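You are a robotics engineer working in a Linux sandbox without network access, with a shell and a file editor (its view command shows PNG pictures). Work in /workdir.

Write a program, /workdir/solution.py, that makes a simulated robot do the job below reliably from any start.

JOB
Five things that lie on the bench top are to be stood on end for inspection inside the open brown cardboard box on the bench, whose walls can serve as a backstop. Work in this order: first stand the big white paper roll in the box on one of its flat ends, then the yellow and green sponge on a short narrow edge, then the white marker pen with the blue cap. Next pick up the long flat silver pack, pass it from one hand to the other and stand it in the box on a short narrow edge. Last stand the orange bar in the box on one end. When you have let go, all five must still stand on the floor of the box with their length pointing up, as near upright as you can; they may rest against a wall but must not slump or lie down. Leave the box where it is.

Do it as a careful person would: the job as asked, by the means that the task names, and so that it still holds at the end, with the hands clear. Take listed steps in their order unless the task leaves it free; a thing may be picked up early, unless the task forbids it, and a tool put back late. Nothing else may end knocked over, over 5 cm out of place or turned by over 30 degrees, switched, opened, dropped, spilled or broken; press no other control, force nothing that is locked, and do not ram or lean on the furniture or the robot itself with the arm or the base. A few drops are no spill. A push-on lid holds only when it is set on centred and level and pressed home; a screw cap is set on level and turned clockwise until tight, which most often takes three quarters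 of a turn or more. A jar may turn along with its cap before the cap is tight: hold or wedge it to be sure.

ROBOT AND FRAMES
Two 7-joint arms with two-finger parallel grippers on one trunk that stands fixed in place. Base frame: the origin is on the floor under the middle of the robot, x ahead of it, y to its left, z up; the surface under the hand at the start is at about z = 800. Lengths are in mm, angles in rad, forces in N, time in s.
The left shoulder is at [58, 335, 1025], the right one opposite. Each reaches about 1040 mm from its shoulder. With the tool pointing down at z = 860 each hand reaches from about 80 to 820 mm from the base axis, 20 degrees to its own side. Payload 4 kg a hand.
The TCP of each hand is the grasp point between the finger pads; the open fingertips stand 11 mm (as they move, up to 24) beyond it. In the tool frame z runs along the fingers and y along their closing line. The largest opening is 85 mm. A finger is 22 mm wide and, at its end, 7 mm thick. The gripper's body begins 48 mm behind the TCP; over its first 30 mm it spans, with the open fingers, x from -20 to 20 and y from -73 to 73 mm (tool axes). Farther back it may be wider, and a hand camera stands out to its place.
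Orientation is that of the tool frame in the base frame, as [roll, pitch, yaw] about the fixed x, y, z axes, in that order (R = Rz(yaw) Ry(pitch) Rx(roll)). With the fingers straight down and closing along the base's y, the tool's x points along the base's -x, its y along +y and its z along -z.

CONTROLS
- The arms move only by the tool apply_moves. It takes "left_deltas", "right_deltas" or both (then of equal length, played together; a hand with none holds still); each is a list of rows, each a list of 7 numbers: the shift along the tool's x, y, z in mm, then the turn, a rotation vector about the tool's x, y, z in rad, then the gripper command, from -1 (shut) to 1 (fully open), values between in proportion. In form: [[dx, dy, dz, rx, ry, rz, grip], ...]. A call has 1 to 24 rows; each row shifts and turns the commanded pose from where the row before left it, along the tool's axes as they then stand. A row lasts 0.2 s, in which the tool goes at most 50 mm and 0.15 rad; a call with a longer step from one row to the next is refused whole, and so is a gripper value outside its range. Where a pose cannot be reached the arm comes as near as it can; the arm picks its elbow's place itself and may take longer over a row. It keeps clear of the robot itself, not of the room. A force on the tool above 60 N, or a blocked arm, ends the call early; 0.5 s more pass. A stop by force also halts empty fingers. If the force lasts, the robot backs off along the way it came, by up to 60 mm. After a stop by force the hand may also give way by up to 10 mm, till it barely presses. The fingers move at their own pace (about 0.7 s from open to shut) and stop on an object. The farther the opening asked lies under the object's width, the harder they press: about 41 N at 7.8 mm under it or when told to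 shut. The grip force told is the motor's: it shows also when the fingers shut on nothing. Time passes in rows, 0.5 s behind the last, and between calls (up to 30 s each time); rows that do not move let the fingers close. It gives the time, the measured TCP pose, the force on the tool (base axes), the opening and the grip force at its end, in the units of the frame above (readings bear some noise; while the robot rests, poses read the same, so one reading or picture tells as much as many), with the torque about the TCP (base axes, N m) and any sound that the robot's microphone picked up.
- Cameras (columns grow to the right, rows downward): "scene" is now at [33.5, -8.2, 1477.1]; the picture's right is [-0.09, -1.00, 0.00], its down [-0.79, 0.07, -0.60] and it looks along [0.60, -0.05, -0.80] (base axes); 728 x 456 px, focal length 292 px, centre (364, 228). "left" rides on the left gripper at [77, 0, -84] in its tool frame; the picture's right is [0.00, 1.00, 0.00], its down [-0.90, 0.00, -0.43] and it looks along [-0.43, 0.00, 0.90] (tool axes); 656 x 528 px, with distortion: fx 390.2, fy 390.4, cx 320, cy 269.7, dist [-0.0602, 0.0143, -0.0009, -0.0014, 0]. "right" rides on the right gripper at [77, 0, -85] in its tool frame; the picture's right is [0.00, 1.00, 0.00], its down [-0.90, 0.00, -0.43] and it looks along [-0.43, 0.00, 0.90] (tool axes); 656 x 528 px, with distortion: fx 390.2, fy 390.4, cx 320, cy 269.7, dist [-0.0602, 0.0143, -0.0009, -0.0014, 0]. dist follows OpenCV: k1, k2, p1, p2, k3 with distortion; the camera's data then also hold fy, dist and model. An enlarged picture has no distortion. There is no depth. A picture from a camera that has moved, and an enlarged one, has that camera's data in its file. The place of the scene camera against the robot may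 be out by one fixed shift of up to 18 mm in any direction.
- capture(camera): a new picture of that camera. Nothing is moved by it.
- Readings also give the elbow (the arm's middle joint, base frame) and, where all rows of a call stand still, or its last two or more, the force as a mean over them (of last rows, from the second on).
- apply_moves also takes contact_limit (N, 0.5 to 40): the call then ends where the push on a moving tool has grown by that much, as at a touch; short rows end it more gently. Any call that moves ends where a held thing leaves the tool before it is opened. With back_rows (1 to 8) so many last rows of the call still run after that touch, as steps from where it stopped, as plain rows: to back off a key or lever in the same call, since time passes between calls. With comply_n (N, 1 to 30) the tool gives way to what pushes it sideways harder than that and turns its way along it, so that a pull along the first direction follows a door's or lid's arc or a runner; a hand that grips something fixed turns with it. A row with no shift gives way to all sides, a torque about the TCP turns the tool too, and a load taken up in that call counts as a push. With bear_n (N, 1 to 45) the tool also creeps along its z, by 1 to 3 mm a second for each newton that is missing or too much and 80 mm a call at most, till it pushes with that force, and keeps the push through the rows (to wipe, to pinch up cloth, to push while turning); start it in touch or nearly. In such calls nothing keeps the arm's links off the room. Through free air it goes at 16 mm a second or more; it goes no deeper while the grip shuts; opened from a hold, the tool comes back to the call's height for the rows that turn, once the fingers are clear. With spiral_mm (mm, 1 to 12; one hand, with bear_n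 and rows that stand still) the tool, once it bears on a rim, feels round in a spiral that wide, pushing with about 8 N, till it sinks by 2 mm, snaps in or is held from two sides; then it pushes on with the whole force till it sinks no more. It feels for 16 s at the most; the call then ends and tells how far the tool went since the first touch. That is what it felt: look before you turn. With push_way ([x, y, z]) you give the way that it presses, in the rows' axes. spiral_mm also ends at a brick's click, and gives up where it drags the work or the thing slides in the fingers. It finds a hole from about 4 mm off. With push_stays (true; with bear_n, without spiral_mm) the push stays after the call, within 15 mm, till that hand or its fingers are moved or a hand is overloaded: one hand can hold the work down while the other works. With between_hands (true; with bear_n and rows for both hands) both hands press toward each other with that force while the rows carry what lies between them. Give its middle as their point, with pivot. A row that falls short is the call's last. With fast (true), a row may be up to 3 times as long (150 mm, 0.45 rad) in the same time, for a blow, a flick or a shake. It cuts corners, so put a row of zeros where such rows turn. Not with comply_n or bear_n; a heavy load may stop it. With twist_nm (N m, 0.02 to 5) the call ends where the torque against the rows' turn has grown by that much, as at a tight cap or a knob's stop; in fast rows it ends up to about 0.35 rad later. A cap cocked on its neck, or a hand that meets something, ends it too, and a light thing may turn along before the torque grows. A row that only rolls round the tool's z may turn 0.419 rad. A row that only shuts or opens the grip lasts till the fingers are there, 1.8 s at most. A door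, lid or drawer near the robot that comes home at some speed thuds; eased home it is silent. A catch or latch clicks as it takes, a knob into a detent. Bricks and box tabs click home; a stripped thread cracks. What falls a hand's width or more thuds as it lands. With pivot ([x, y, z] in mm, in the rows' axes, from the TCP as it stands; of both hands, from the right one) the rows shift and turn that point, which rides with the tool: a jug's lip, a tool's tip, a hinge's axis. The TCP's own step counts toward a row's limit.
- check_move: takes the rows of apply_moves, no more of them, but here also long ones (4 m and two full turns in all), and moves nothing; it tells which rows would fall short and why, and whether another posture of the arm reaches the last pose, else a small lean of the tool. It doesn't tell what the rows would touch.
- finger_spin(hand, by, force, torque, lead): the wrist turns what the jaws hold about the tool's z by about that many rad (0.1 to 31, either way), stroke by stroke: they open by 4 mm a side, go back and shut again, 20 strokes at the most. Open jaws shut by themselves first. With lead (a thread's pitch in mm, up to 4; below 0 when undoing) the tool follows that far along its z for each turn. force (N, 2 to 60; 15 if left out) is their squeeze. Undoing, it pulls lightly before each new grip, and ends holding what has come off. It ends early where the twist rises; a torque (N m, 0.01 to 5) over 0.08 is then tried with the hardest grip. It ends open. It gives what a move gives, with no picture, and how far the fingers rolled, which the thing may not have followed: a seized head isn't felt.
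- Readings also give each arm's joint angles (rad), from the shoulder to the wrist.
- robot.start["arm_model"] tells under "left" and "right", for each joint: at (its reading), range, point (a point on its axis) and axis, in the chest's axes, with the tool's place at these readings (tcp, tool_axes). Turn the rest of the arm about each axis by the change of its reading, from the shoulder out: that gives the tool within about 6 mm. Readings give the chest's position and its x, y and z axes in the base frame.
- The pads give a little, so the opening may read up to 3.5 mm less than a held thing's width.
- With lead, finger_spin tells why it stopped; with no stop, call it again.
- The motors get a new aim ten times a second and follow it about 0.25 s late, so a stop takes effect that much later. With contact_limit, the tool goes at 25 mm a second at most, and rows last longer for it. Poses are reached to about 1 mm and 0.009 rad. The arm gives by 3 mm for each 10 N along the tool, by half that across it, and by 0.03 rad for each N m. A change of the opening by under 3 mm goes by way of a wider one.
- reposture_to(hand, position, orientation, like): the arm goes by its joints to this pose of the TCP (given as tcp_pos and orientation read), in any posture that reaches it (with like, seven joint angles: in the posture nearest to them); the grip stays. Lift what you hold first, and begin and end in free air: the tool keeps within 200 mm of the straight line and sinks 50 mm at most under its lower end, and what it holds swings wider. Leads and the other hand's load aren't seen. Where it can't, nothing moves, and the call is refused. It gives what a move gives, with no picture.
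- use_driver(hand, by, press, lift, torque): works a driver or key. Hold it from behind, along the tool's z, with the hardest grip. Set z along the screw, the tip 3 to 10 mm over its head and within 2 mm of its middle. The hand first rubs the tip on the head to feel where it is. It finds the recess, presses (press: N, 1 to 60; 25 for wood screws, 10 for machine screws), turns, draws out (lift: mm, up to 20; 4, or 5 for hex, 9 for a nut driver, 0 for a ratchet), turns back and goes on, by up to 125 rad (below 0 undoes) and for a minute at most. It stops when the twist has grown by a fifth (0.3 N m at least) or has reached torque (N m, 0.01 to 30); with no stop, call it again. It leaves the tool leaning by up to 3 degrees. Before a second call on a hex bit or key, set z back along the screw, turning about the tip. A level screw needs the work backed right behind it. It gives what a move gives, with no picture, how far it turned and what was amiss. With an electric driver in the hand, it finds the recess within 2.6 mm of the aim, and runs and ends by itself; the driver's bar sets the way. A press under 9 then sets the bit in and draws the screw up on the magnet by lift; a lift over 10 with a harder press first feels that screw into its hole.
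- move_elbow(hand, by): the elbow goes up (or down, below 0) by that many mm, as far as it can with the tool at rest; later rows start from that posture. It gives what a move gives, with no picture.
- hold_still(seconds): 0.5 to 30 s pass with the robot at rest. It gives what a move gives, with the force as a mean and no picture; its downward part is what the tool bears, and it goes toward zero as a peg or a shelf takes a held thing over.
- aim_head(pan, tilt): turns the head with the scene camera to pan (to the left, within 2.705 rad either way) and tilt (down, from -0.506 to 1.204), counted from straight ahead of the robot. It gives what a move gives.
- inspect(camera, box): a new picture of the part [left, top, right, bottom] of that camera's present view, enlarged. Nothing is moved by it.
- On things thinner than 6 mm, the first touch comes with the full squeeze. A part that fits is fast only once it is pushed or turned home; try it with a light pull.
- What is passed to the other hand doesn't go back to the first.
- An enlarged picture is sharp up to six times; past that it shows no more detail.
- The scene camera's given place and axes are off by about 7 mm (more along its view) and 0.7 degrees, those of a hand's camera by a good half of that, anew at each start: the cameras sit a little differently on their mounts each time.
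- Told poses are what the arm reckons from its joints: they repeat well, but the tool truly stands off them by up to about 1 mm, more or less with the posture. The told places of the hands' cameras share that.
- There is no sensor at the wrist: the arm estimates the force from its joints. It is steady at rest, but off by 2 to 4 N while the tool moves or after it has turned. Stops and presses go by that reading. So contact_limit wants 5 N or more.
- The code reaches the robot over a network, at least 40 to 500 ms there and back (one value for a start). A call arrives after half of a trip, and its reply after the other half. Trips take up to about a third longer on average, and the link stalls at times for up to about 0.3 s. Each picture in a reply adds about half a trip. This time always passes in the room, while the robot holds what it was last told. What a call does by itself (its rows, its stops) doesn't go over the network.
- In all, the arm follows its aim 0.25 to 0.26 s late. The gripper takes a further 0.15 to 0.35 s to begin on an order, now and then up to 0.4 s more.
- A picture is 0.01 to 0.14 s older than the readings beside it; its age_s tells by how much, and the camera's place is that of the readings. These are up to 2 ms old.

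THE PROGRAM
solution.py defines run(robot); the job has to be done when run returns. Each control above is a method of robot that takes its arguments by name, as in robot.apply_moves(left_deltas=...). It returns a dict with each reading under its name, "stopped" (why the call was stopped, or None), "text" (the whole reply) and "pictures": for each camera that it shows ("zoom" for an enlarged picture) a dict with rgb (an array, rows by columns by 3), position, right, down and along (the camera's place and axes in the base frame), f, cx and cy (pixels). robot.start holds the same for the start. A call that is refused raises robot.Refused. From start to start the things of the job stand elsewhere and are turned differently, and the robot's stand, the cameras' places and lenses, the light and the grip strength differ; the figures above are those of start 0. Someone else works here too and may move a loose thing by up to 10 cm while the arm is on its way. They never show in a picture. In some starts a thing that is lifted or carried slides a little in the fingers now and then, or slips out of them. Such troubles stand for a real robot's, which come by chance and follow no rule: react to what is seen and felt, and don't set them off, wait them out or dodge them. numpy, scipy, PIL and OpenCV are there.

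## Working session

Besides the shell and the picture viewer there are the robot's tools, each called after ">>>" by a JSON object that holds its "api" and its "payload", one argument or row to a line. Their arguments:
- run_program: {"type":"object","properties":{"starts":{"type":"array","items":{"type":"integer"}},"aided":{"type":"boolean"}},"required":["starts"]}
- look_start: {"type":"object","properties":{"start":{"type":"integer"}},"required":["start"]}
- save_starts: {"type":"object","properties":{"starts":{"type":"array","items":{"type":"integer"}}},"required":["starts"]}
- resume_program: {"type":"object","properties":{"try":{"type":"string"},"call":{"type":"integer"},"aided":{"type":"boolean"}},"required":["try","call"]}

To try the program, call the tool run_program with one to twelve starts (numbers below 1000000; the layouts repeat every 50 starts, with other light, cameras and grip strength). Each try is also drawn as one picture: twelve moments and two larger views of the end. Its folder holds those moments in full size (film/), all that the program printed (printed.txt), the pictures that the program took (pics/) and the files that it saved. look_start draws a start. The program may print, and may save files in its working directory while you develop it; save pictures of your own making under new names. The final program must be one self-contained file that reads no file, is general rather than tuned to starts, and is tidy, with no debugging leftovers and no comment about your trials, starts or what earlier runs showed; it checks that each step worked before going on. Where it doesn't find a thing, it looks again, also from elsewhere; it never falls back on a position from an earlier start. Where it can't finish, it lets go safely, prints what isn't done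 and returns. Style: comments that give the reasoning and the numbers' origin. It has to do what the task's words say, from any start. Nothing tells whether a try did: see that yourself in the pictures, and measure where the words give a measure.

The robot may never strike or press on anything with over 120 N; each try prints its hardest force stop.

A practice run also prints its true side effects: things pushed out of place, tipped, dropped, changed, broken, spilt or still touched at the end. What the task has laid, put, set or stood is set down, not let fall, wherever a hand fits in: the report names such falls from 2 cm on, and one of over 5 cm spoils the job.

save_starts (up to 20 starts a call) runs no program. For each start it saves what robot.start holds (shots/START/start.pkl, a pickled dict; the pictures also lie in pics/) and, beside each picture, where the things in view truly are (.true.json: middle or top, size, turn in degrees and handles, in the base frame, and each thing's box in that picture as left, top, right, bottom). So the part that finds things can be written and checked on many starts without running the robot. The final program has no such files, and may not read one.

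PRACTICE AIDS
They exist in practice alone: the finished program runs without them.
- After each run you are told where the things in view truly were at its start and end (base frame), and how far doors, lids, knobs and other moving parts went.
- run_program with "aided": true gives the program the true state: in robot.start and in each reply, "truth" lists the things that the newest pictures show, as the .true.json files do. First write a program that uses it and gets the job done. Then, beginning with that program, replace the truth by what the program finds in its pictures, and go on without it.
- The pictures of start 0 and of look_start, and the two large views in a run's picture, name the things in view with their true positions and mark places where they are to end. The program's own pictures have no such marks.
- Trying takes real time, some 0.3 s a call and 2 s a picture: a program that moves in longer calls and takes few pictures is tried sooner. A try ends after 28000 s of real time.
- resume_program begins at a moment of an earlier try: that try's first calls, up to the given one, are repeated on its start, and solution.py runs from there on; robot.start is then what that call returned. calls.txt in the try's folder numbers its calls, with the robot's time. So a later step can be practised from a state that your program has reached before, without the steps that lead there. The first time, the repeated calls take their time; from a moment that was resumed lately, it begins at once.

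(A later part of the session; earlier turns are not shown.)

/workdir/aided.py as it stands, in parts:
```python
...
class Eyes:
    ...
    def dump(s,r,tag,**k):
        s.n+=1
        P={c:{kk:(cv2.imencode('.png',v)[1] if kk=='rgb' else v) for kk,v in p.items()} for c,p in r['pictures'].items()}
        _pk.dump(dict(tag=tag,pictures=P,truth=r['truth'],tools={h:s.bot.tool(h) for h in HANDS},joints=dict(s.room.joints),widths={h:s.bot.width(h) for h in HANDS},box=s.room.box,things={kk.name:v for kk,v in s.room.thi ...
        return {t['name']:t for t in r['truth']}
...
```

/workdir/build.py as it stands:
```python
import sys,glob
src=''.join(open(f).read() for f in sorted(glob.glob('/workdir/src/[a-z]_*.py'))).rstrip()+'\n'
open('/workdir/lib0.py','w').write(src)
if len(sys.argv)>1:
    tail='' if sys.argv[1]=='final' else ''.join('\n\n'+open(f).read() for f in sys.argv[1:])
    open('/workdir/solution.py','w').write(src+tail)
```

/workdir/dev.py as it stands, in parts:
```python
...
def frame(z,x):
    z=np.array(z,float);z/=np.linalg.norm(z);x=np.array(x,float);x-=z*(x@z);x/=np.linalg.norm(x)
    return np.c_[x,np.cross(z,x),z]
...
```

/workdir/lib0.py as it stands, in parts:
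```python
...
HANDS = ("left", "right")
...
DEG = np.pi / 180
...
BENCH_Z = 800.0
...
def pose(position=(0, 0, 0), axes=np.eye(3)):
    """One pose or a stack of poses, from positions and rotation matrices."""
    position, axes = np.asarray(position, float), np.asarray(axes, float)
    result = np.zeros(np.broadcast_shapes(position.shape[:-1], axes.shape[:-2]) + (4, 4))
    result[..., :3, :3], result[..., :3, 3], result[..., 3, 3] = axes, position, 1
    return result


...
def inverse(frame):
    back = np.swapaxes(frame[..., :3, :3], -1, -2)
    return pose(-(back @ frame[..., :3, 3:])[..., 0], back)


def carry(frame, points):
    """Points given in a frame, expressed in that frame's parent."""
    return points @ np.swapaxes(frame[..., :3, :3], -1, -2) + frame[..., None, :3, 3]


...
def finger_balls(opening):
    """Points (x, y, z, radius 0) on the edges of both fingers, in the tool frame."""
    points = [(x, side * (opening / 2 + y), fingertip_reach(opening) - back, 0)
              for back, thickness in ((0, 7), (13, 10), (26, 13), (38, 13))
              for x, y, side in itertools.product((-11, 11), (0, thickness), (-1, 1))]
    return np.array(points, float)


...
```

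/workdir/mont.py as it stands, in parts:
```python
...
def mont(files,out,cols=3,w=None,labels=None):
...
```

```bash
cd /workdir && ls runs/018_start2 | head -80; cat mont.py truth.py; cat fake.py; cat shots/2/pics/*scene*.true.json | head -c 3500
```

```text
calls.txt
d001_start.pkl
d002_calib.pkl
d003_calib.pkl
d004_calib.pkl
d005_calib.pkl
d006_calib.pkl
d007_calib.pkl
d008_survey.pkl
d009_tile.pkl
d010_tile.pkl
d011_tile.pkl
d012_round.pkl
d013_follow.pkl
d014_follow.pkl
d015_held.pkl
d016_held.pkl
d017_box.pkl
d018_held.pkl
d019_stands.pkl
d020_round.pkl
d021_follow.pkl
d022_follow.pkl
d023_held.pkl
d024_held.pkl
d025_box.pkl
d026_held.pkl
d027_stands.pkl
d028_round.pkl
d029_follow.pkl
d030_follow.pkl
d031_held.pkl
d032_held.pkl
d033_box.pkl
d034_held.pkl
d035_stands.pkl
d036_round.pkl
d037_follow.pkl
d038_follow.pkl
d039_held.pkl
d040_held.pkl
d041_follow.pkl
d042_follow.pkl
d043_held.pkl
d044_held.pkl
d045_box.pkl
d046_held.pkl
d047_stands.pkl
d048_round.pkl
d049_follow.pkl
d050_follow.pkl
d051_held.pkl
d052_held.pkl
d053_box.pkl
d054_held.pkl
d055_held.pkl
d056_box.pkl
d057_held.pkl
d058_held.pkl
d059_box.pkl
d060_held.pkl
d061_held.pkl
d062_box.pkl
d063_held.pkl
d064_held.pkl
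d065_box.pkl
d066_held.pkl
d067_stands.pkl
film
film.png
pics
printed.txt
solution.py
import sys,cv2,numpy as np
def mont(files,out,cols=3,w=None,labels=None):
    ims=[cv2.imread(f) if isinstance(f,str) else f for f in files]
    if w: ims=[cv2.resize(i,(w,int(i.shape[0]*w/i.shape[1])),interpolation=cv2.INTER_AREA) for i in ims]
    H=max(i.shape[0] for i in ims);W=max(i.shape[1] for i in ims)
    rows=(len(ims)+cols-1)//cols
    M=np.zeros((rows*H,cols*W,3),np.uint8)
    for k,i in enumerate(ims):
        i=i.copy()
        lab=labels[k] if labels else (files[k][-24:] if isinstance(files[k],str) else str(k))
        cv2.putText(i,str(lab),(5,15),0,0.5,(0,0,255),1)
        M[k//cols*H:k//cols*H+i.shape[0],k%cols*W:k%cols*W+i.shape[1]]=i
    cv2.imwrite(out,M)
if __name__=='__main__':
    mont(sys.argv[4:],sys.argv[1],int(sys.argv[2]),int(sys.argv[3]) or None)
import json,glob,pickle,os,numpy as np
def load(s):
    T={}
    for f in glob.glob(f'/workdir/shots/{s}/pics/*.true.json'):
        for t in json.load(open(f))['things']:
            if t['name'] in T and 'centre' in T[t['name']]: continue
            T[t['name']]=t
    return T
def boxpose(T):
    # from flap pivots: left/right at +-181 along box x, front/back at +-136 along box y
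    out=[]
    for k,t in T.items():
        if 'flap' in k:
            a=np.array(t['axis'][:2]);a/=np.linalg.norm(a); p=np.array(t['pivot'][:2]); c=np.array(t['centre'][:2])
            n=np.array([-a[1],a[0]]); 
            if n@(c-p)<0: n=-n
            h=180 if k[:4] in('left','righ') else 135
            yaw=np.degrees(np.arctan2(n[1],n[0]))+(0 if h==180 else 90)
            out.append((p-n*h,(yaw+90)%180-90))
    t=T.get('stock carton')
    if t: 
        c=t.get('centre',t.get('top')); return np.array(c[:2]),(t['yaw']+90)%180-90
    if not out: return None
    return np.mean([o[0] for o in out],0),out[0][1]
def yawof(t):
    yaw=t.get('yaw')
    if yaw is None:
        c=np.array(t['corners']); e=[c[1]-c[0],c[2]-c[1]]; e=max(e,key=lambda v:np.hypot(*v[:2])); yaw=np.degrees(np.arctan2(e[1],e[0]))
    return yaw
if __name__=='__main__':
  for s in sorted(int(x) for x in os.listdir('shots')):
    T=load(s); d=pickle.load(open(f'shots/{s}/start.pkl','rb'))
    b=boxpose(T)
    o=f'{s:2d} '+(f'{b[0][0]:.0f},{b[0][1]:.0f} y{b[1]:.0f} | ' if b else '-- | ')
    for n in ['till roll','sponge','marker pen','dried fish pack','crisp bar']:
        t=T.get(n)
        if not t: o+=f'{n[:4]} -- | '; continue
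        o+=f"{t['centre'][0]:.0f},{t['centre'][1]:.0f} y{yawof(t):.0f} | "
    print(o, ''.join(sorted(k[:1] for k in T if 'flap' in k)), np.round(d['left_tcp_pos']), np.round(d['right_tcp_pos']), d['head pan, tilt'], round(d['pictures']['scene']['f']),round(d['pictures']['left']['f']))
"""Kinematic stand-in for the simulator: tests planning and logic only."""
import os; os.environ['OMP_NUM_THREADS']='1'
import sys,time,io,contextlib,traceback
import lib0; from t3 import *
class Refused(Exception): pass
class Fake:
    Refused=Refused
    def __init__(s,n):
        s.d=pickle.load(open(f'shots/{n}/start.pkl','rb')); s.room=mkroom(n); s.A=s.room.arms
        s.q={h:np.array(s.d[h+'_joint angles']) for h in HANDS}; s.w={h:85. for h in HANDS}; s.hold={}; s.t=0; s.things=s.room.things; s.calls=0
        s.start={**s.d,**s.reply()}; s.mingap=99; s.carry=0
    def reply(s,stopped=None):
        r={'stopped':stopped,'time_s':s.t,'text':''}; s.calls+=1
        for h in HANDS:
            T=s.A[h].tool(s.q[h]); r.update({h+'_joint angles':list(s.q[h]),h+'_tcp_pos':list(T[:3,3]),h+'_orientation':list(Rotation.from_matrix(T[:3,:3]).as_euler('xyz')),h+'_width':s.w[h],h+'_grasp_force':(40 if h in s.hold else 0),h+'_force':[0,0,0]})
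        return r
    def sync(s,h):
        if h in s.hold: k,g=s.hold[h]; s.things[k]=s.A[h].tool(s.q[h])@inverse(g)
    def tick(s,dt): s.t+=dt; s.carry+=dt*bool(s.hold)
    def aim_head(s,**k): return s.reply()
    def hold_still(s,seconds): s.tick(seconds); return s.reply()
    def reposture_to(s,hand,position,orientation,like):
        like=np.array(like); s.tick(.5+3*abs(like-s.q[hand]).max())
        s.q[hand]=s.A[hand].settle(like+np.random.normal(0,.02,7),s.A[hand].tool(like)); s.sync(hand); return s.reply()
    def apply_moves(s,contact_limit=None,**k):
        s.tick(.5); T={n[:-7]:s.A[n[:-7]].tool(s.q[n[:-7]]) for n in k}
        for i in range(len(next(iter(k.values())))):
            s.tick(.2)
            for n,rows in k.items():
                h=n[:-7]; r=np.array(rows[i]); assert np.linalg.norm(r[:3])<=50 and (np.linalg.norm(r[3:6])<=.15 or np.linalg.norm(r[3:5])<1e-3 and abs(r[5])<.41),r
                T[h]=T[h]@pose(r[:3],Rotation.from_rotvec(r[3:6]).as_matrix()); s.q[h]=s.A[h].settle(s.q[h],T[h]); s.sync(h)
                if difference(T[h],s.A[h].tool(s.q[h]))[0]>2: return s.reply('fell short')
                if ((s.q[h]<s.A[h].low-.1)|(s.q[h]>s.A[h].high+.1)).any(): print('JOINT LIMIT',h,s.q[h].round(2))
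                w=(r[6]+1)*42.5
                if h in s.hold:
                    kind=s.hold[h][0]
                    if w>kind.size[1]: del s.hold[h]; s.w[h]=w
                    elif contact_limit:
                        low=carry(s.things[kind],kind.outline())[:,2].min()
                        if low<=(FLOOR_Z if s.room.in_box(s.things[kind][:3,3]) else BENCH_Z)+.01: return s.reply('contact')
                else:
                    s.w[h]=w
                    for kind,where in s.things.items():
                        if w<kind.size[1] and np.linalg.norm(np.maximum(abs(carry(inverse(where),T[h][None,:3,3])[0])-kind.half,0))<15:
                            s.hold[h]=(kind,inverse(where)@T[h]); s.w[h]=max(w,kind.size[1]-13) if kind.is_soft else kind.size[1]
        return s.reply()
class Eyes:
    def __init__(s,bot): s.bot=bot; s.room=bot.room; s.f=bot.robot
    def survey(s):
        s.room.box=s.f.room.box; s.room.corner=s.f.room.corner
        for h in HANDS: s.f.q[h]=PARK+np.eye(7)[6]*-2
        s.bot.note(s.f.reply())
    def look_round(s,kind): s.room.things.update(s.f.things)
    def follow(s,kind,hand,where): return min(symmetries(kind,s.f.things[kind]),key=lambda v:difference(v,where)[1])
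    def in_hand(s,kind,hand,grip): return grip
    def check_box(s,hand): pass
    def stands(s,kind,hand): return True
lib0.Eyes=Eyes
_pl=lib0.plan_layout; LOG=[]
def pl(o,*a,**k):
    r=_pl(o,*a,**k); LOG.append(f'L{r[1]:.0f}' if r else 'L-'); return r
lib0.plan_layout=pl
_b=lib0.Job.put_on_bench
def b(s,*a): LOG.append('stage:'+s.hold.kind.name[-4:]); return _b(s,*a)
lib0.Job.put_on_bench=b
if __name__=='__main__':
    for n in map(int,sys.argv[1:]):
        f=Fake(n); t0=time.time(); LOG.clear(); out=io.StringIO()
        with contextlib.redirect_stdout(out):
            try: lib0.run(f)
            except Exception: traceback.print_exc(file=out,limit=-3)
        ok=[f.room.in_box(w[:3,3]) and abs(w[2,2])>.99 for w in f.things.values()]
        lines=out.getvalue().splitlines()
        print(n,'OK' if all(ok) else f'FAIL {np.array(ok)*1}',f'sim {f.t:.0f}s carry {f.carry:.0f}s cpu {time.time()-t0:.0f}s calls {f.calls}',*LOG[:12],'|',' | '.join(f'{l} x{lines.count(l)}' for l in dict.fromkeys(lines)),flush=True)
{"time_s": 0.0, "things": [{"name": "till roll", "centre": [580.0, 259.0, 833.0], "size": [80.0, 66.0, 66.0], "yaw": 168.0, "tilt": 0, "foot_top_z": [800.0, 866.0], "box": [245, 160, 279, 198]}, {"name": "sponge", "centre": [410.0, 382.0, 816.0], "corners": [[461.0, 363.0, 803.0], [447.0, 421.0, 803.0], [360.0, 401.0, 817.0], [373.0, 342.0, 803.0]], "top_z": 832.0, "box": [189, 216, 222, 257]}, {"name": "marker pen", "centre": [537.0, 15.0, 809.0], "size": [135.0, 20.0, 18.0], "yaw": -148.0, "tilt": 0, "foot_top_z": [800.0, 818.0], "box": [335, 177, 366, 212]}, {"name": "dried fish pack", "centre": [470.0, -150.0, 810.0], "size": [49.0, 20.0, 166.0], "yaw": -90.0, "tilt": 90, "foot_top_z": [800.0, 820.0], "box": [399, 187, 425, 240]}, {"name": "crisp bar", "centre":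 [470.0, -350.0, 814.0], "size": [30.0, 28.0, 125.0], "yaw": -90.0, "tilt": 90, "foot_top_z": [800.0, 828.0], "box": [474, 190, 497, 229]}, {"name": "left carton flap", "centre": [788.0, 202.0, 904.0], "moves": "turns", "axis": [0.95, 0.32, 0.0], "pivot": [793.0, 187.0, 967.0], "now": 12.0, "shut_open": [0.0, 270.0], "box": [274, 64, 296, 157]}, {"name": "front carton flap", "centre": [709.0, -31.0, 904.0], "moves": "turns", "axis": [-0.32, 0.95, 0.0], "pivot": [723.0, -26.0, 967.0], "now": 11.9, "shut_open": [0.0, 270.0], "box": [298, 89, 420, 162]}, {"name": "top bench drawer", "centre": [590.0, 104.0, 686.0], "handles": [[352.0, 104.0, 700.0]], "moves": "slides", "axis": [-1.0, 0.0, 0.0], "now": 0.0, "shut_open": [0.0, 455.0], "box": [284, 272, 356, 275]}]}
```

```bash
cd /workdir && cat > ds.py <<'EOF'
import pickle,glob,cv2,numpy as np
def load(f):
    d=pickle.load(open(f,'rb'))
    for p in d['pictures'].values(): p['rgb']=cv2.imdecode(p['rgb'],1)
    d['file']=f
    return d
def run(folder,tags=None):
    return [load(f) for f in sorted(glob.glob(f'/workdir/runs/{folder}/d*.pkl')) if tags is None or f.rsplit('_',1)[1][:-4] in tags]
def bgr(p): return np.ascontiguousarray(p['rgb'][...,::-1])
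EOF
python3 - <<'EOF'
import ds,mont
D=ds.run('018_start2')
ims=[];L=[]
for d in D[:11]:
    for c,p in d['pictures'].items(): ims.append(ds.bgr(p)); L.append(d['file'][-14:]+' '+c)
mont.mont(ims,'v/a.png',4,490,L)
print({k:v for k,v in D[1]['pictures']['left'].items() if k!='rgb'})
print({k:v for k,v in D[8]['pictures']['zoom'].items() if k!='rgb'})
print({k:v for k,v in D[7]['pictures']['scene'].items() if k!='rgb'})
EOF
```

```text
{'position': array([ 477.6,  184. , 1161.6]), 'right': array([-0.9997, -0.0248, -0.0036]), 'down': array([-0.0239,  0.9026,  0.4299]), 'along': array([-0.0073,  0.4298, -0.9029]), 'f': 390.2, 'cx': 320.0, 'cy': 269.7, 'fy': 390.4, 'dist': array([-0.0602,  0.0143, -0.0009, -0.0014,  0.    ]), 'model': 'radial', 'age_s': 0.041}
{'position': array([ 4.0700e+01, -2.0000e-01,  1.4859e+03]), 'right': array([-0.0016, -1.    ,  0.    ]), 'down': array([-0.7386,  0.0012, -0.6741]), 'along': array([ 0.6741, -0.0011, -0.7386]), 'f': 654.7, 'cx': 691.6, 'cy': 132.4, 'age_s': 0.023}
{'position': array([ 4.0700e+01, -2.0000e-01,  1.4859e+03]), 'right': array([-0.0016, -1.    ,  0.    ]), 'down': array([-0.7386,  0.0012, -0.6741]), 'along': array([ 0.6741, -0.0011, -0.7386]), 'f': 287.8, 'cx': 364.0, 'cy': 228.0, 'age_s': 0.042}
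```

View /workdir/v/a.png

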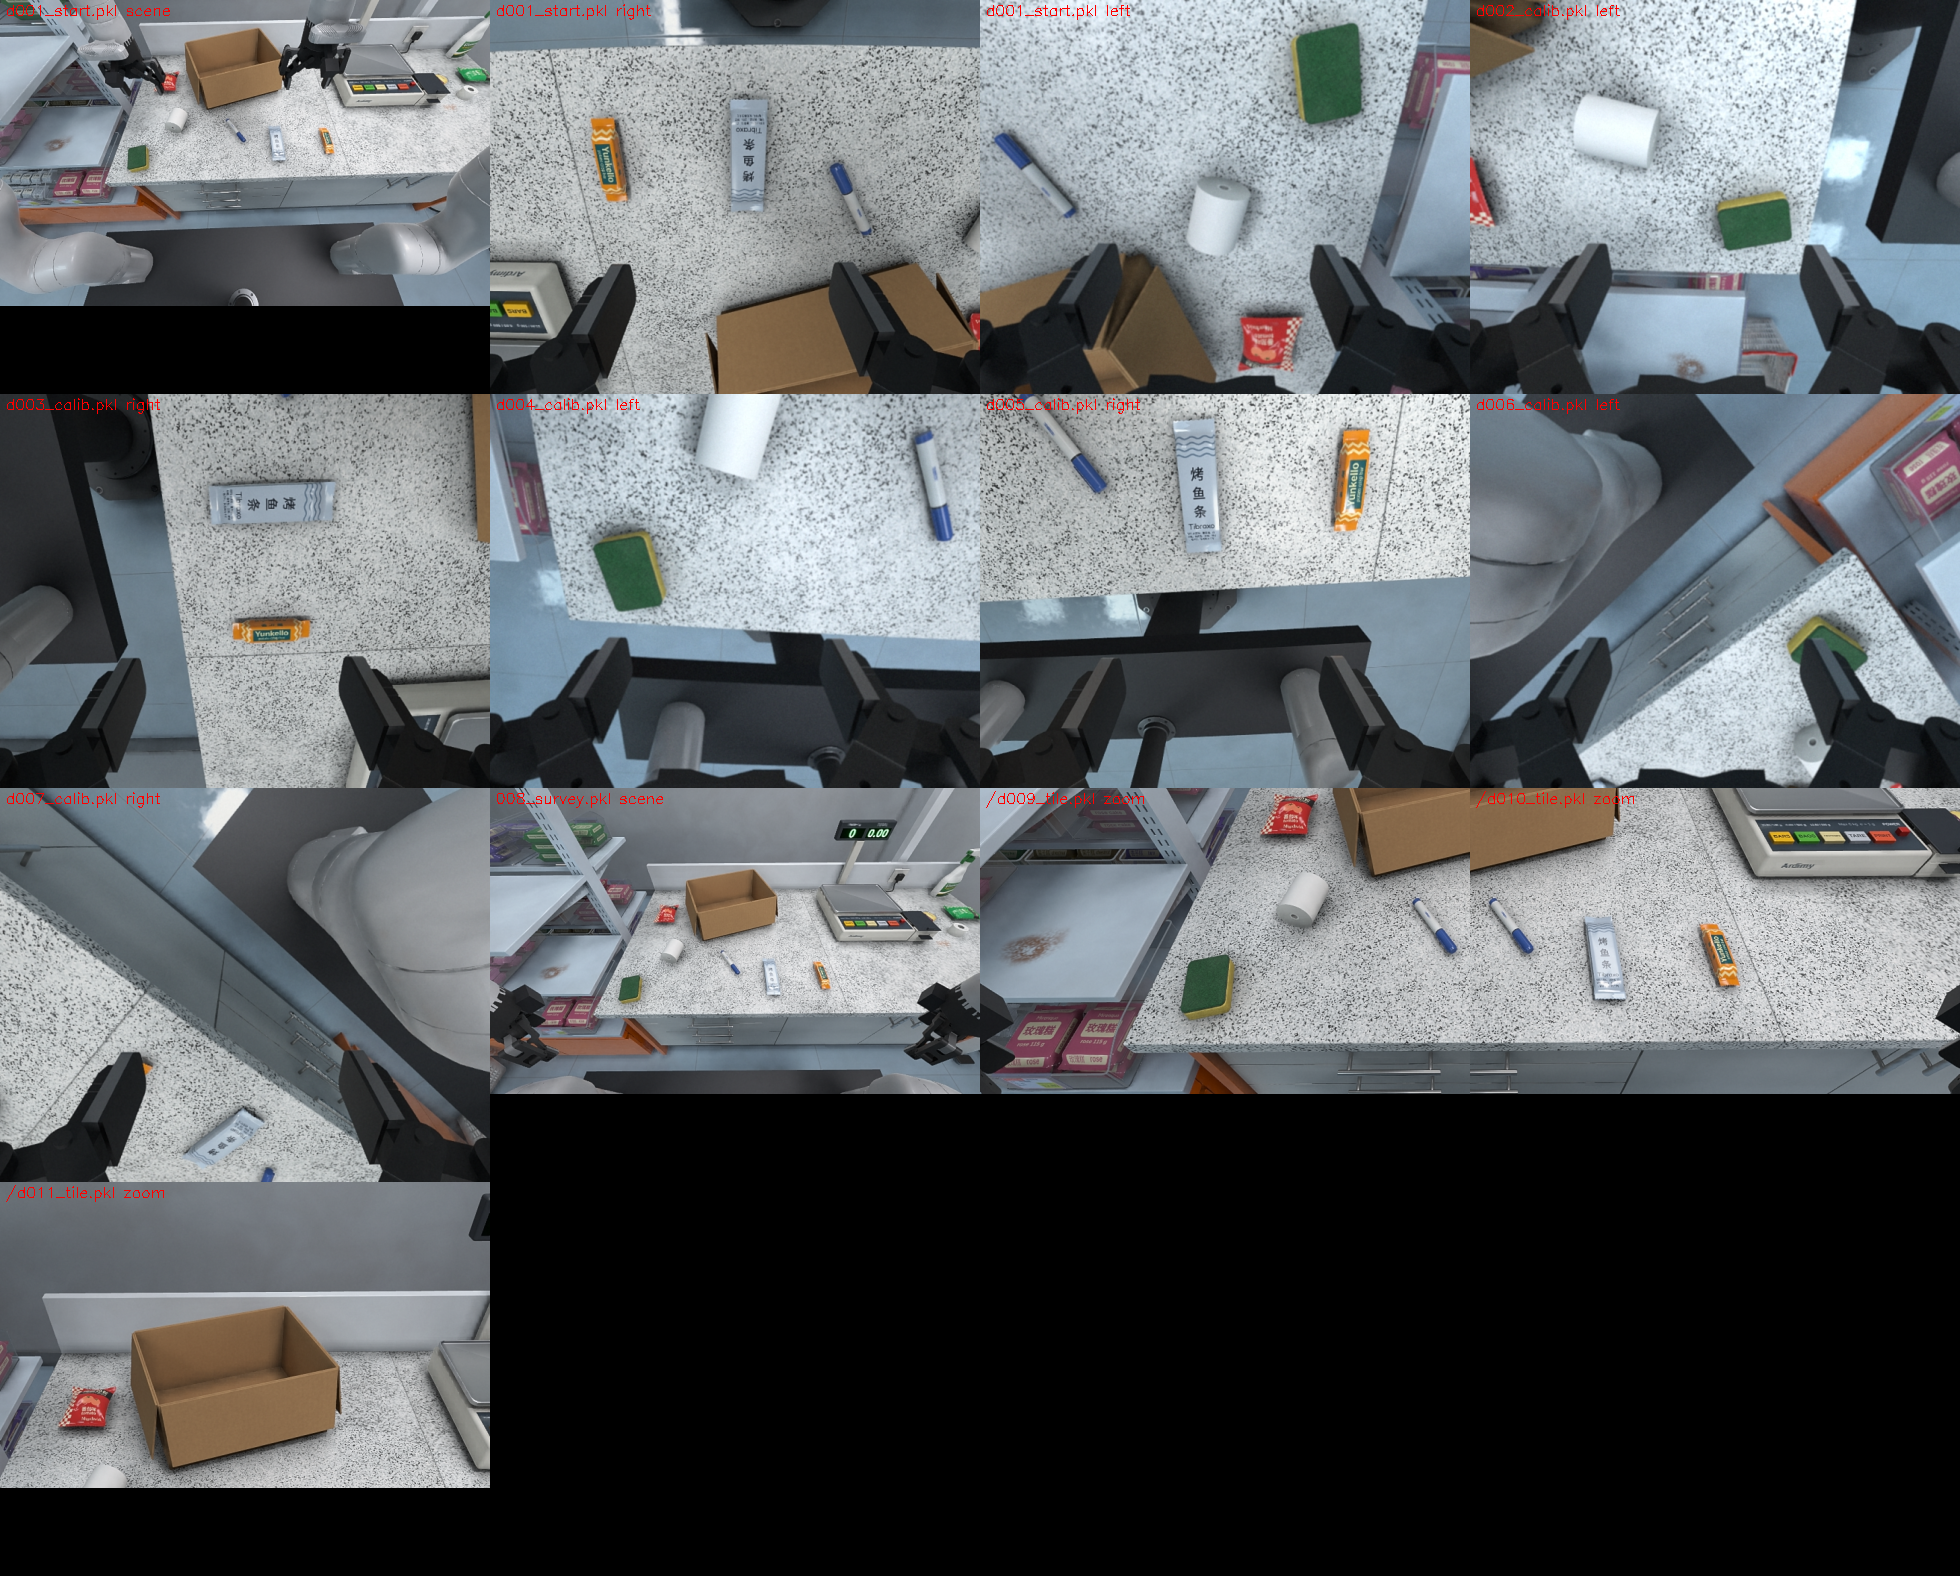

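```bash
cd /workdir && python3 - <<'EOF'
import ds,mont
D=ds.run('018_start12',('follow','held','box','stands'))
ims=[];L=[]
for d in D:
    for c,p in d['pictures'].items(): ims.append(ds.bgr(p)); L.append(d['file'].split('/')[-1][:-4]+' '+c)
print(len(ims))
mont.mont(ims[:48],'v/a.png',7,285,L)
EOF
```

```text
42
```

View /workdir/v/a.png

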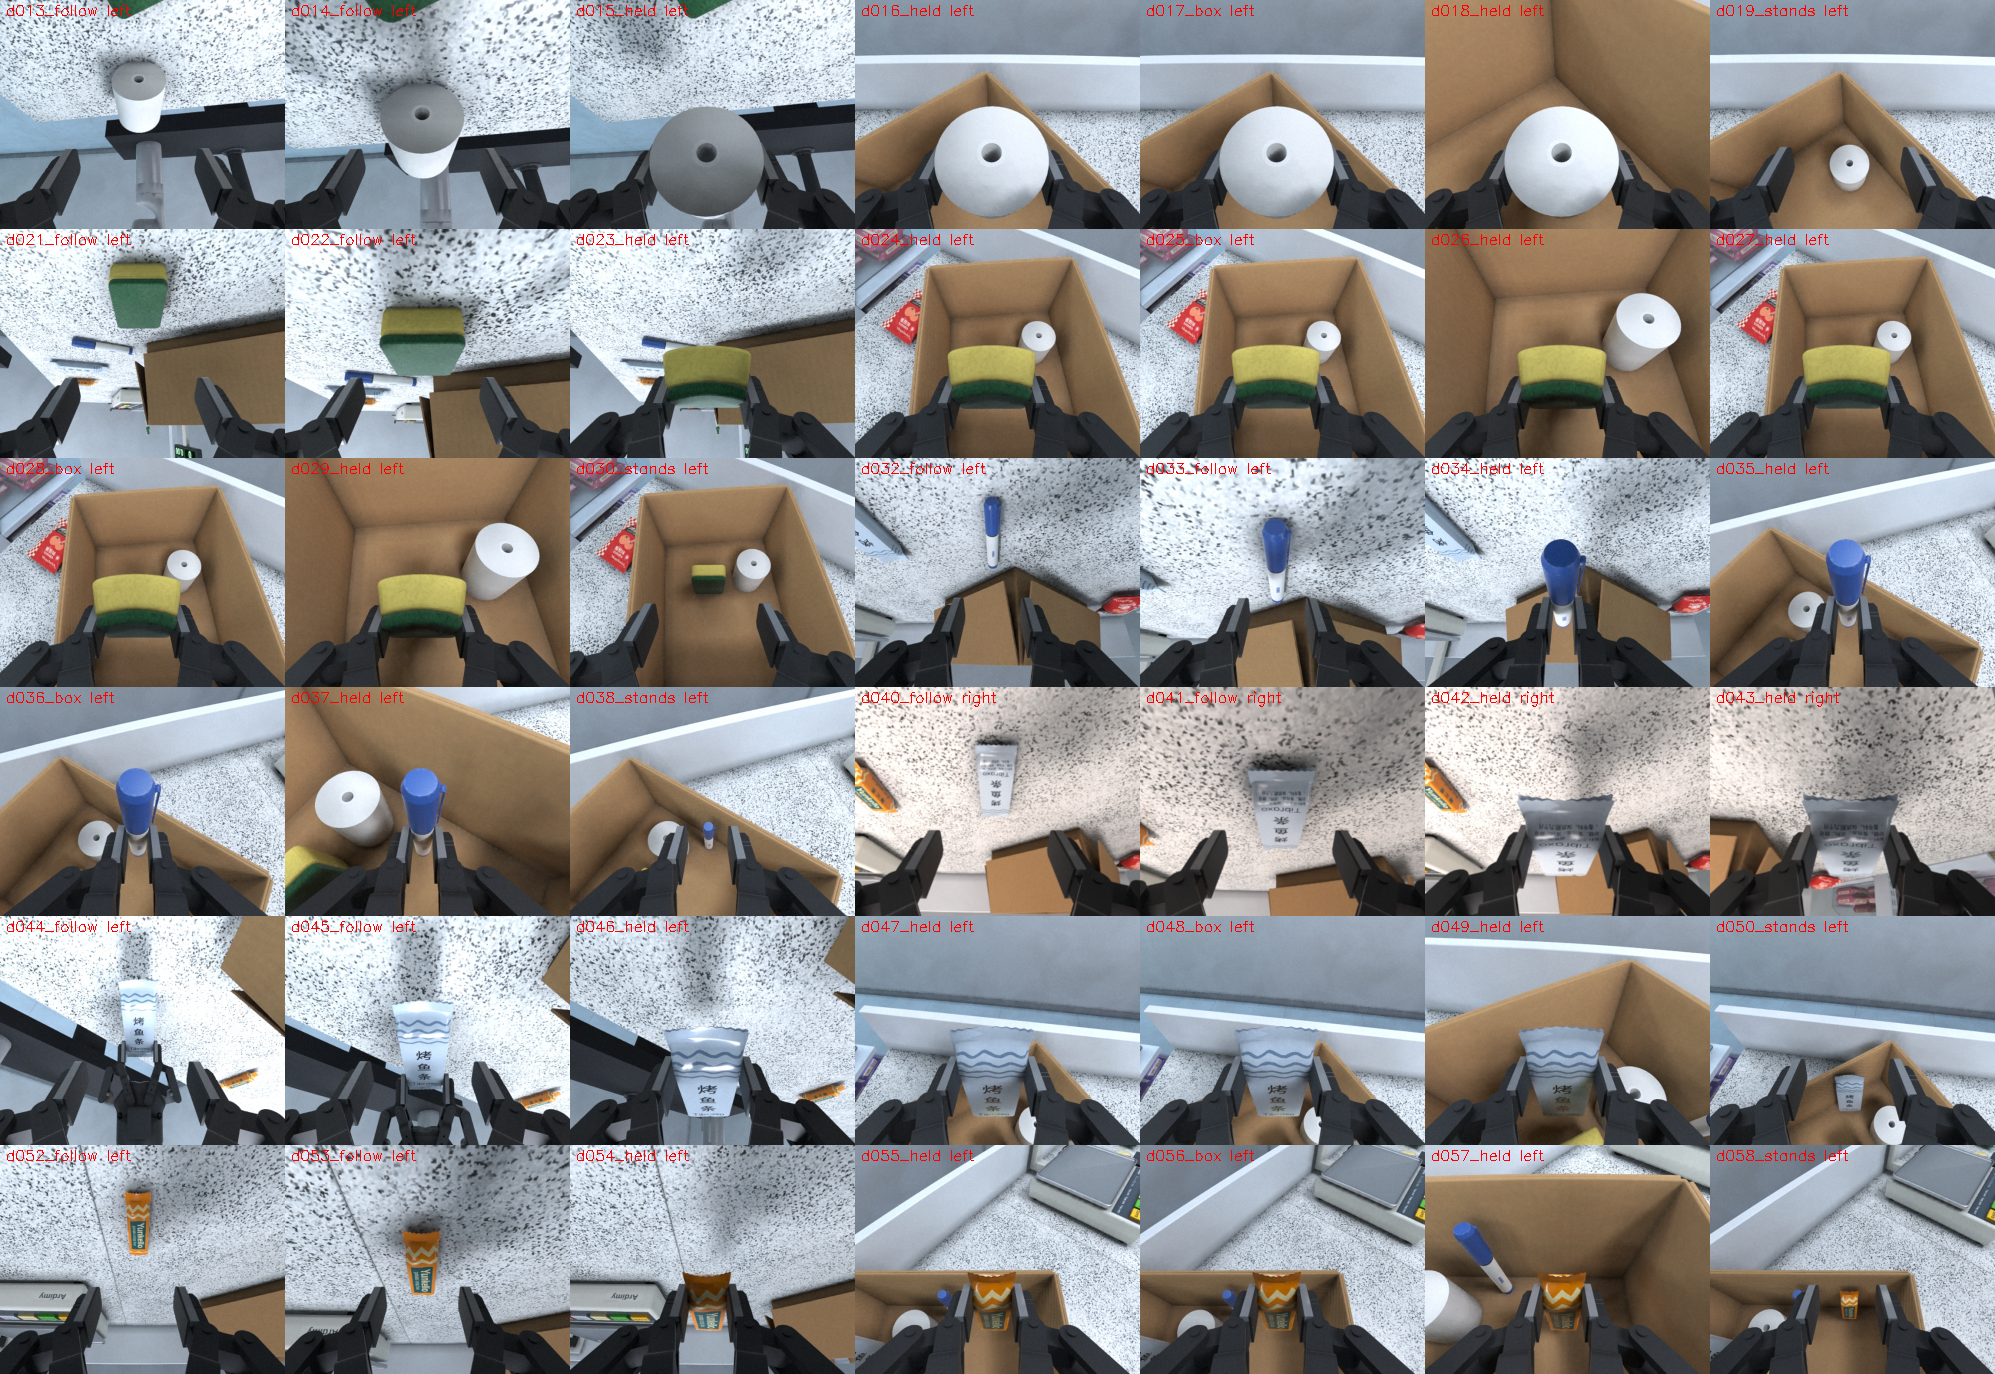

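```bash
cd /workdir && cat > src/g_views.py <<'EOF'
# ------------------------------------------------------------------------------------------
# Pictures and the cameras' true places
# ------------------------------------------------------------------------------------------

# The map of the bench plane: 1 mm to a pixel, rows along x and columns along y.  It spans what
# the arms can reach.
MAP_ORIGIN = np.array([200.0, -700.0, BENCH_Z])
MAP_SHAPE = (950, 1350)


@dataclass
class View:
    """A picture without distortion.  The camera's frame has x right, y down and z ahead."""
    camera: str
    image: np.ndarray
    frame: np.ndarray
    lens: np.ndarray

    @classmethod
    def of(cls, camera, picture):
        lens = np.array([[picture["f"], 0, picture["cx"]], [0, picture.get("fy", picture["f"]), picture["cy"]], Z])
        lens[:2, 2] -= 0.5  # OpenCV counts from the first pixel's middle
        image = np.asarray(picture["rgb"], np.float32)
        if picture.get("dist") is not None:
            image = cv2.undistort(image, lens, np.array(picture["dist"]))
        axes = Rotation.from_matrix(np.transpose([picture[name] for name in ("right", "down", "along")]))
        return cls(camera, image, pose(picture["position"], axes.as_matrix()), lens)

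    @property
    def eye(self):
        return self.frame[:3, 3]

    def project(self, points):
        rays = (points - self.eye) @ self.frame[:3, :3] @ self.lens.T
        return rays[..., :2] / np.maximum(rays[..., 2:], 1e-3)

    def shows(self, points, margin=2):
        pixels = self.project(points)
        return ((pixels > margin) & (pixels < np.array(self.image.shape[1::-1]) - 1 - margin)).all(-1)

    def on_map(self, image, height=BENCH_Z):
        """An image of this view, projected onto a level plane.  What it does not show is zero."""
        to_rays = self.lens @ self.frame[:3, :3].T @ np.c_[Y, X, [*MAP_ORIGIN[:2], height] - self.eye]
        ahead = np.add.outer(to_rays[2, 1] * np.arange(MAP_SHAPE[0]), to_rays[2, 0] * np.arange(MAP_SHAPE[1]))
        mapped = cv2.warpPerspective(image, to_rays, MAP_SHAPE[::-1], flags=cv2.INTER_LINEAR | cv2.WARP_INVERSE_MAP)
        mapped[ahead + to_rays[2, 2] <= 0] = 0
        return mapped


def blurred(image, sigma):
    return cv2.GaussianBlur(image, (0, 0), sigma)


def speckle_map(view):
    """The fine pattern in a view, on the bench plane, and where it is seen steeply enough to match."""
    grey = np.log(view.image.mean(2) + 10)
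    pattern = view.on_map(grey)
    rows, columns = np.ogrid[:MAP_SHAPE[0], :MAP_SHAPE[1]]
    x, y, height = view.eye - MAP_ORIGIN
    usable = (view.on_map(np.ones_like(grey)) > 0.99) & (np.hypot(rows - x, columns - y) < 1.6 * height)
    return (blurred(pattern, 1) - blurred(pattern, 3)) * usable, usable


def speckle_matches(first, second, search):
    """Pairs of points on the bench plane at which two speckle maps show the same patch."""
    half, pairs = 24, []
    usable = cv2.erode((first[1] & second[1]).astype(np.uint8), np.ones((2 * half + 9,) * 2), borderValue=0)
    padded = np.pad(second[0], search)
    for row, column in 50 * np.argwhere(usable[::50, ::50]):
        patch = first[0][row - half:row + half, column - half:column + half]
        window = padded[row - half:row + half + 2 * search, column - half:column + half + 2 * search]
        scores = cv2.matchTemplate(window, patch, cv2.TM_CCOEFF_NORMED)
        i, j = np.unravel_index(scores.argmax(), scores.shape)
        if scores[i, j] < 0.6 or not (0 < i < 2 * search and 0 < j < 2 * search):
            continue
        peaks = np.array([scores[i - 1:i + 2, j], scores[i, j - 1:j + 2]])
        bends = np.diff(peaks, 2)[:, 0]
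        if bends.max() < -0.1:  # a speck matches sharply both ways, a plain edge does not
            offset = np.array([i, j]) - search + (peaks[:, 0] - peaks[:, 2]) / (2 * bends)
            pairs.append(MAP_ORIGIN + [[row, column, 0], [*(offset + [row, column]), 0]])
    return np.reshape(pairs, (-1, 2, 3))


def small_move(values):
    """The pose given by three shifts and a rotation vector."""
    return pose(values[..., :3], Rotation.from_rotvec(values[..., 3:]).as_matrix())


def calibrate(views):
    """How each camera truly sits against its told frame.

    All views must agree on where each speck of the bench top lies.  The hands' own places are
    known to 1 mm, so views from several places and rolls tie all three cameras to the robot.
    """
    cameras = ("scene", *HANDS)
    spreads = np.array([[15] * 3 + [0.7 * DEG] * 3] + 2 * [[4] * 3 + [0.4 * DEG] * 3])  # as given
    values = np.zeros((3, 6))
    for search in (55, 5):
        mounts = dict(zip(cameras, small_move(values)))
        placed = [replace(view, frame=view.frame @ mounts[view.camera]) for view in views]
        maps = [speckle_map(view) for view in placed]
        seen_in, rays = [], []
        for pair in itertools.combinations(range(len(views)), 2):
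            if any(views[i].camera != "scene" for i in pair):
                for points in speckle_matches(*(maps[i] for i in pair), search):
                    seen_in.append(pair)
                    rays.append([carry(inverse(placed[i].frame), point[None])[0] for i, point in zip(pair, points)])
        told = np.array([view.frame for view in views])[np.array(seen_in)]
        owners = np.array([cameras.index(view.camera) for view in views])[np.array(seen_in)]
        rays = np.array(rays)

        def misses(trial):
            frames = told @ small_move(trial.reshape(3, 6) * spreads)[owners]
            eyes, ways = frames[..., :3, 3], (frames[..., :3, :3] @ rays[..., None])[..., 0]
            points = eyes + ways * (BENCH_Z - eyes[..., 2:]) / ways[..., 2:]
            return np.r_[(points[:, 0] - points[:, 1])[:, :2].ravel(), trial]

        trial = (values / spreads).ravel()
        for loss, scale in (("soft_l1", 2), ("cauchy", 1)):  # some matches lie off the bench plane
            trial = least_squares(misses, trial, loss=loss, f_scale=scale).x
        values = trial.reshape(3, 6) * spreads
        print(len(rays), np.percentile(np.hypot(*misses(trial)[:-18].reshape(-1,2).T),[50,80,95]), np.bincount(owners.ravel()))
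    print(values/[1,1,1,DEG,DEG,DEG])
    return dict(zip(cameras, small_move(values)))


EOF
python3 build.py && cat > c1.py <<'EOF'
import ds,time,sys
from lib0 import *
np.set_printoptions(precision=2,suppress=True,linewidth=200)
def views(D): return [View.of('scene' if c=='zoom' else c,p) for d in D for c,p in d['pictures'].items() if c!='scene']
for r in sys.argv[1:]:
    D=ds.run(r,('start','calib','tile')); t=time.time()
    print(r); m=calibrate(views(D)); print(time.time()-t)
EOF
python3 c1.py 017_start0 018_start2 018_start3 018_start12 018_start16
```

```text
017_start0
905 [0.35 0.67 1.13] [491 591 728]
903 [0.31 0.6  0.94] [489 597 720]
[[-4.73  9.16 -3.33  0.12 -0.41  0.5 ]
 [ 2.15  0.25 -1.61  0.09 -0.04  0.12]
 [ 3.27  2.59 -7.97  0.1   0.34  0.42]]
3.4815514087677
018_start2
980 [0.39 0.7  1.19] [543 575 842]
984 [0.32 0.58 1.01] [545 605 818]
[[ 5.66  7.99 19.09  0.57  0.07  0.26]
 [ 1.8   0.46 -7.45 -0.39 -0.25 -0.31]
 [-0.31 -6.67 -3.86 -0.33 -0.33  0.61]]
4.154124736785889
018_start3
761 [0.38 0.66 1.  ] [395 632 495]
795 [0.37 0.58 0.86] [418 662 510]
[[ 0.44  5.38 12.57  0.08  0.09  0.67]
 [ 1.72  1.65 -3.03  0.3  -0.33  0.04]
 [ 0.4   1.33 -5.39  0.05  0.12 -0.02]]
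3.192065477371216
018_start12
768 [0.29 0.47 0.83] [421 584 531]
776 [0.24 0.41 0.64] [435 602 515]
[[-0.61  5.95 13.04  0.02 -0.2   0.13]
 [ 2.06 -2.88 -3.1  -0.33 -0.41  0.17]
 [-1.03  1.34  4.19  0.17 -0.06 -0.06]]
3.5808467864990234
018_start16
1013 [0.44 0.77 1.46] [542 713 771]
997 [0.39 0.69 1.14] [537 661 796]
[[-3.42  2.45 21.71  0.15  0.12 -0.34]
 [ 1.63 -1.13  3.69  0.11  0.12 -0.26]
 [ 0.98  1.5  -6.38  0.16 -0.36  0.29]]
3.2658133506774902
```

```bash
cd /workdir && cat > cal.py <<'EOF'
import ds,time,sys,os,pickle,io,contextlib
from lib0 import *
np.set_printoptions(precision=1,suppress=True,linewidth=200)
def mounts(r,redo=False):
    f=f'/workdir/runs/{r}/mounts.pk'
    if redo or not os.path.exists(f):
        D=ds.run(r,('start','calib','tile'))
        with contextlib.redirect_stdout(io.StringIO()): m=calibrate([View.of('scene' if c=='zoom' else c,p) for d in D for c,p in d['pictures'].items() if c!='scene'])
        pickle.dump(m,open(f,'wb'))
    return pickle.load(open(f,'rb'))
def view(d,m,c=None):
    c=c or next(iter(d['pictures'])); p=d['pictures'][c]
    v=View.of(('scene' if c=='zoom' else c),p); v.frame=v.frame@m[v.camera]; return v
def u8(v,g=1): return np.ascontiguousarray(np.clip(v.image*g,0,255).astype(np.uint8)[...,::-1])
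def crop(v,pts,size=300,pad=15,draw=(),g=1):
    px=v.project(pts); lo,hi=px.min(0)-pad,px.max(0)+pad; c=(lo+hi)/2; s=size/(hi-lo).max()
    M=np.array([[s,0,size/2-s*c[0]],[0,s,size/2-s*c[1]]])
    im=cv2.warpAffine(u8(v,g),M,(size,size),flags=cv2.INTER_CUBIC)
    for P,col in draw:
        for p in v.project(P)@M[:,:2].T+M[:,2]:
            if abs(p).max()<1e4: cv2.circle(im,tuple((p*16).astype(int)),14,col,-1,cv2.LINE_AA,4)
    return im
RUNS=['017_start0','018_start2','018_start3','018_start12','018_start16']
EOF
python3 - <<'EOF'
from cal import *
import mont
ims=[];L=[]
for h in HANDS:
  for r in RUNS:
    m=mounts(r); d=ds.run(r,('start',))[0]; v=view(d,m,h)
    for side in (0,1):
        fb=finger_balls(85)[:,:3]; fb=fb[(fb[:,1]>0)==side]
        P=carry(d['tools'][h],fb); ims.append(crop(v,P[:8],200,25,[(P,(0,0,255))],g=1.6)); L.append(r[-7:]+h[0])
mont.mont(ims,'v/a.png',10,None,L)
EOF
```

```text
(no output)
```

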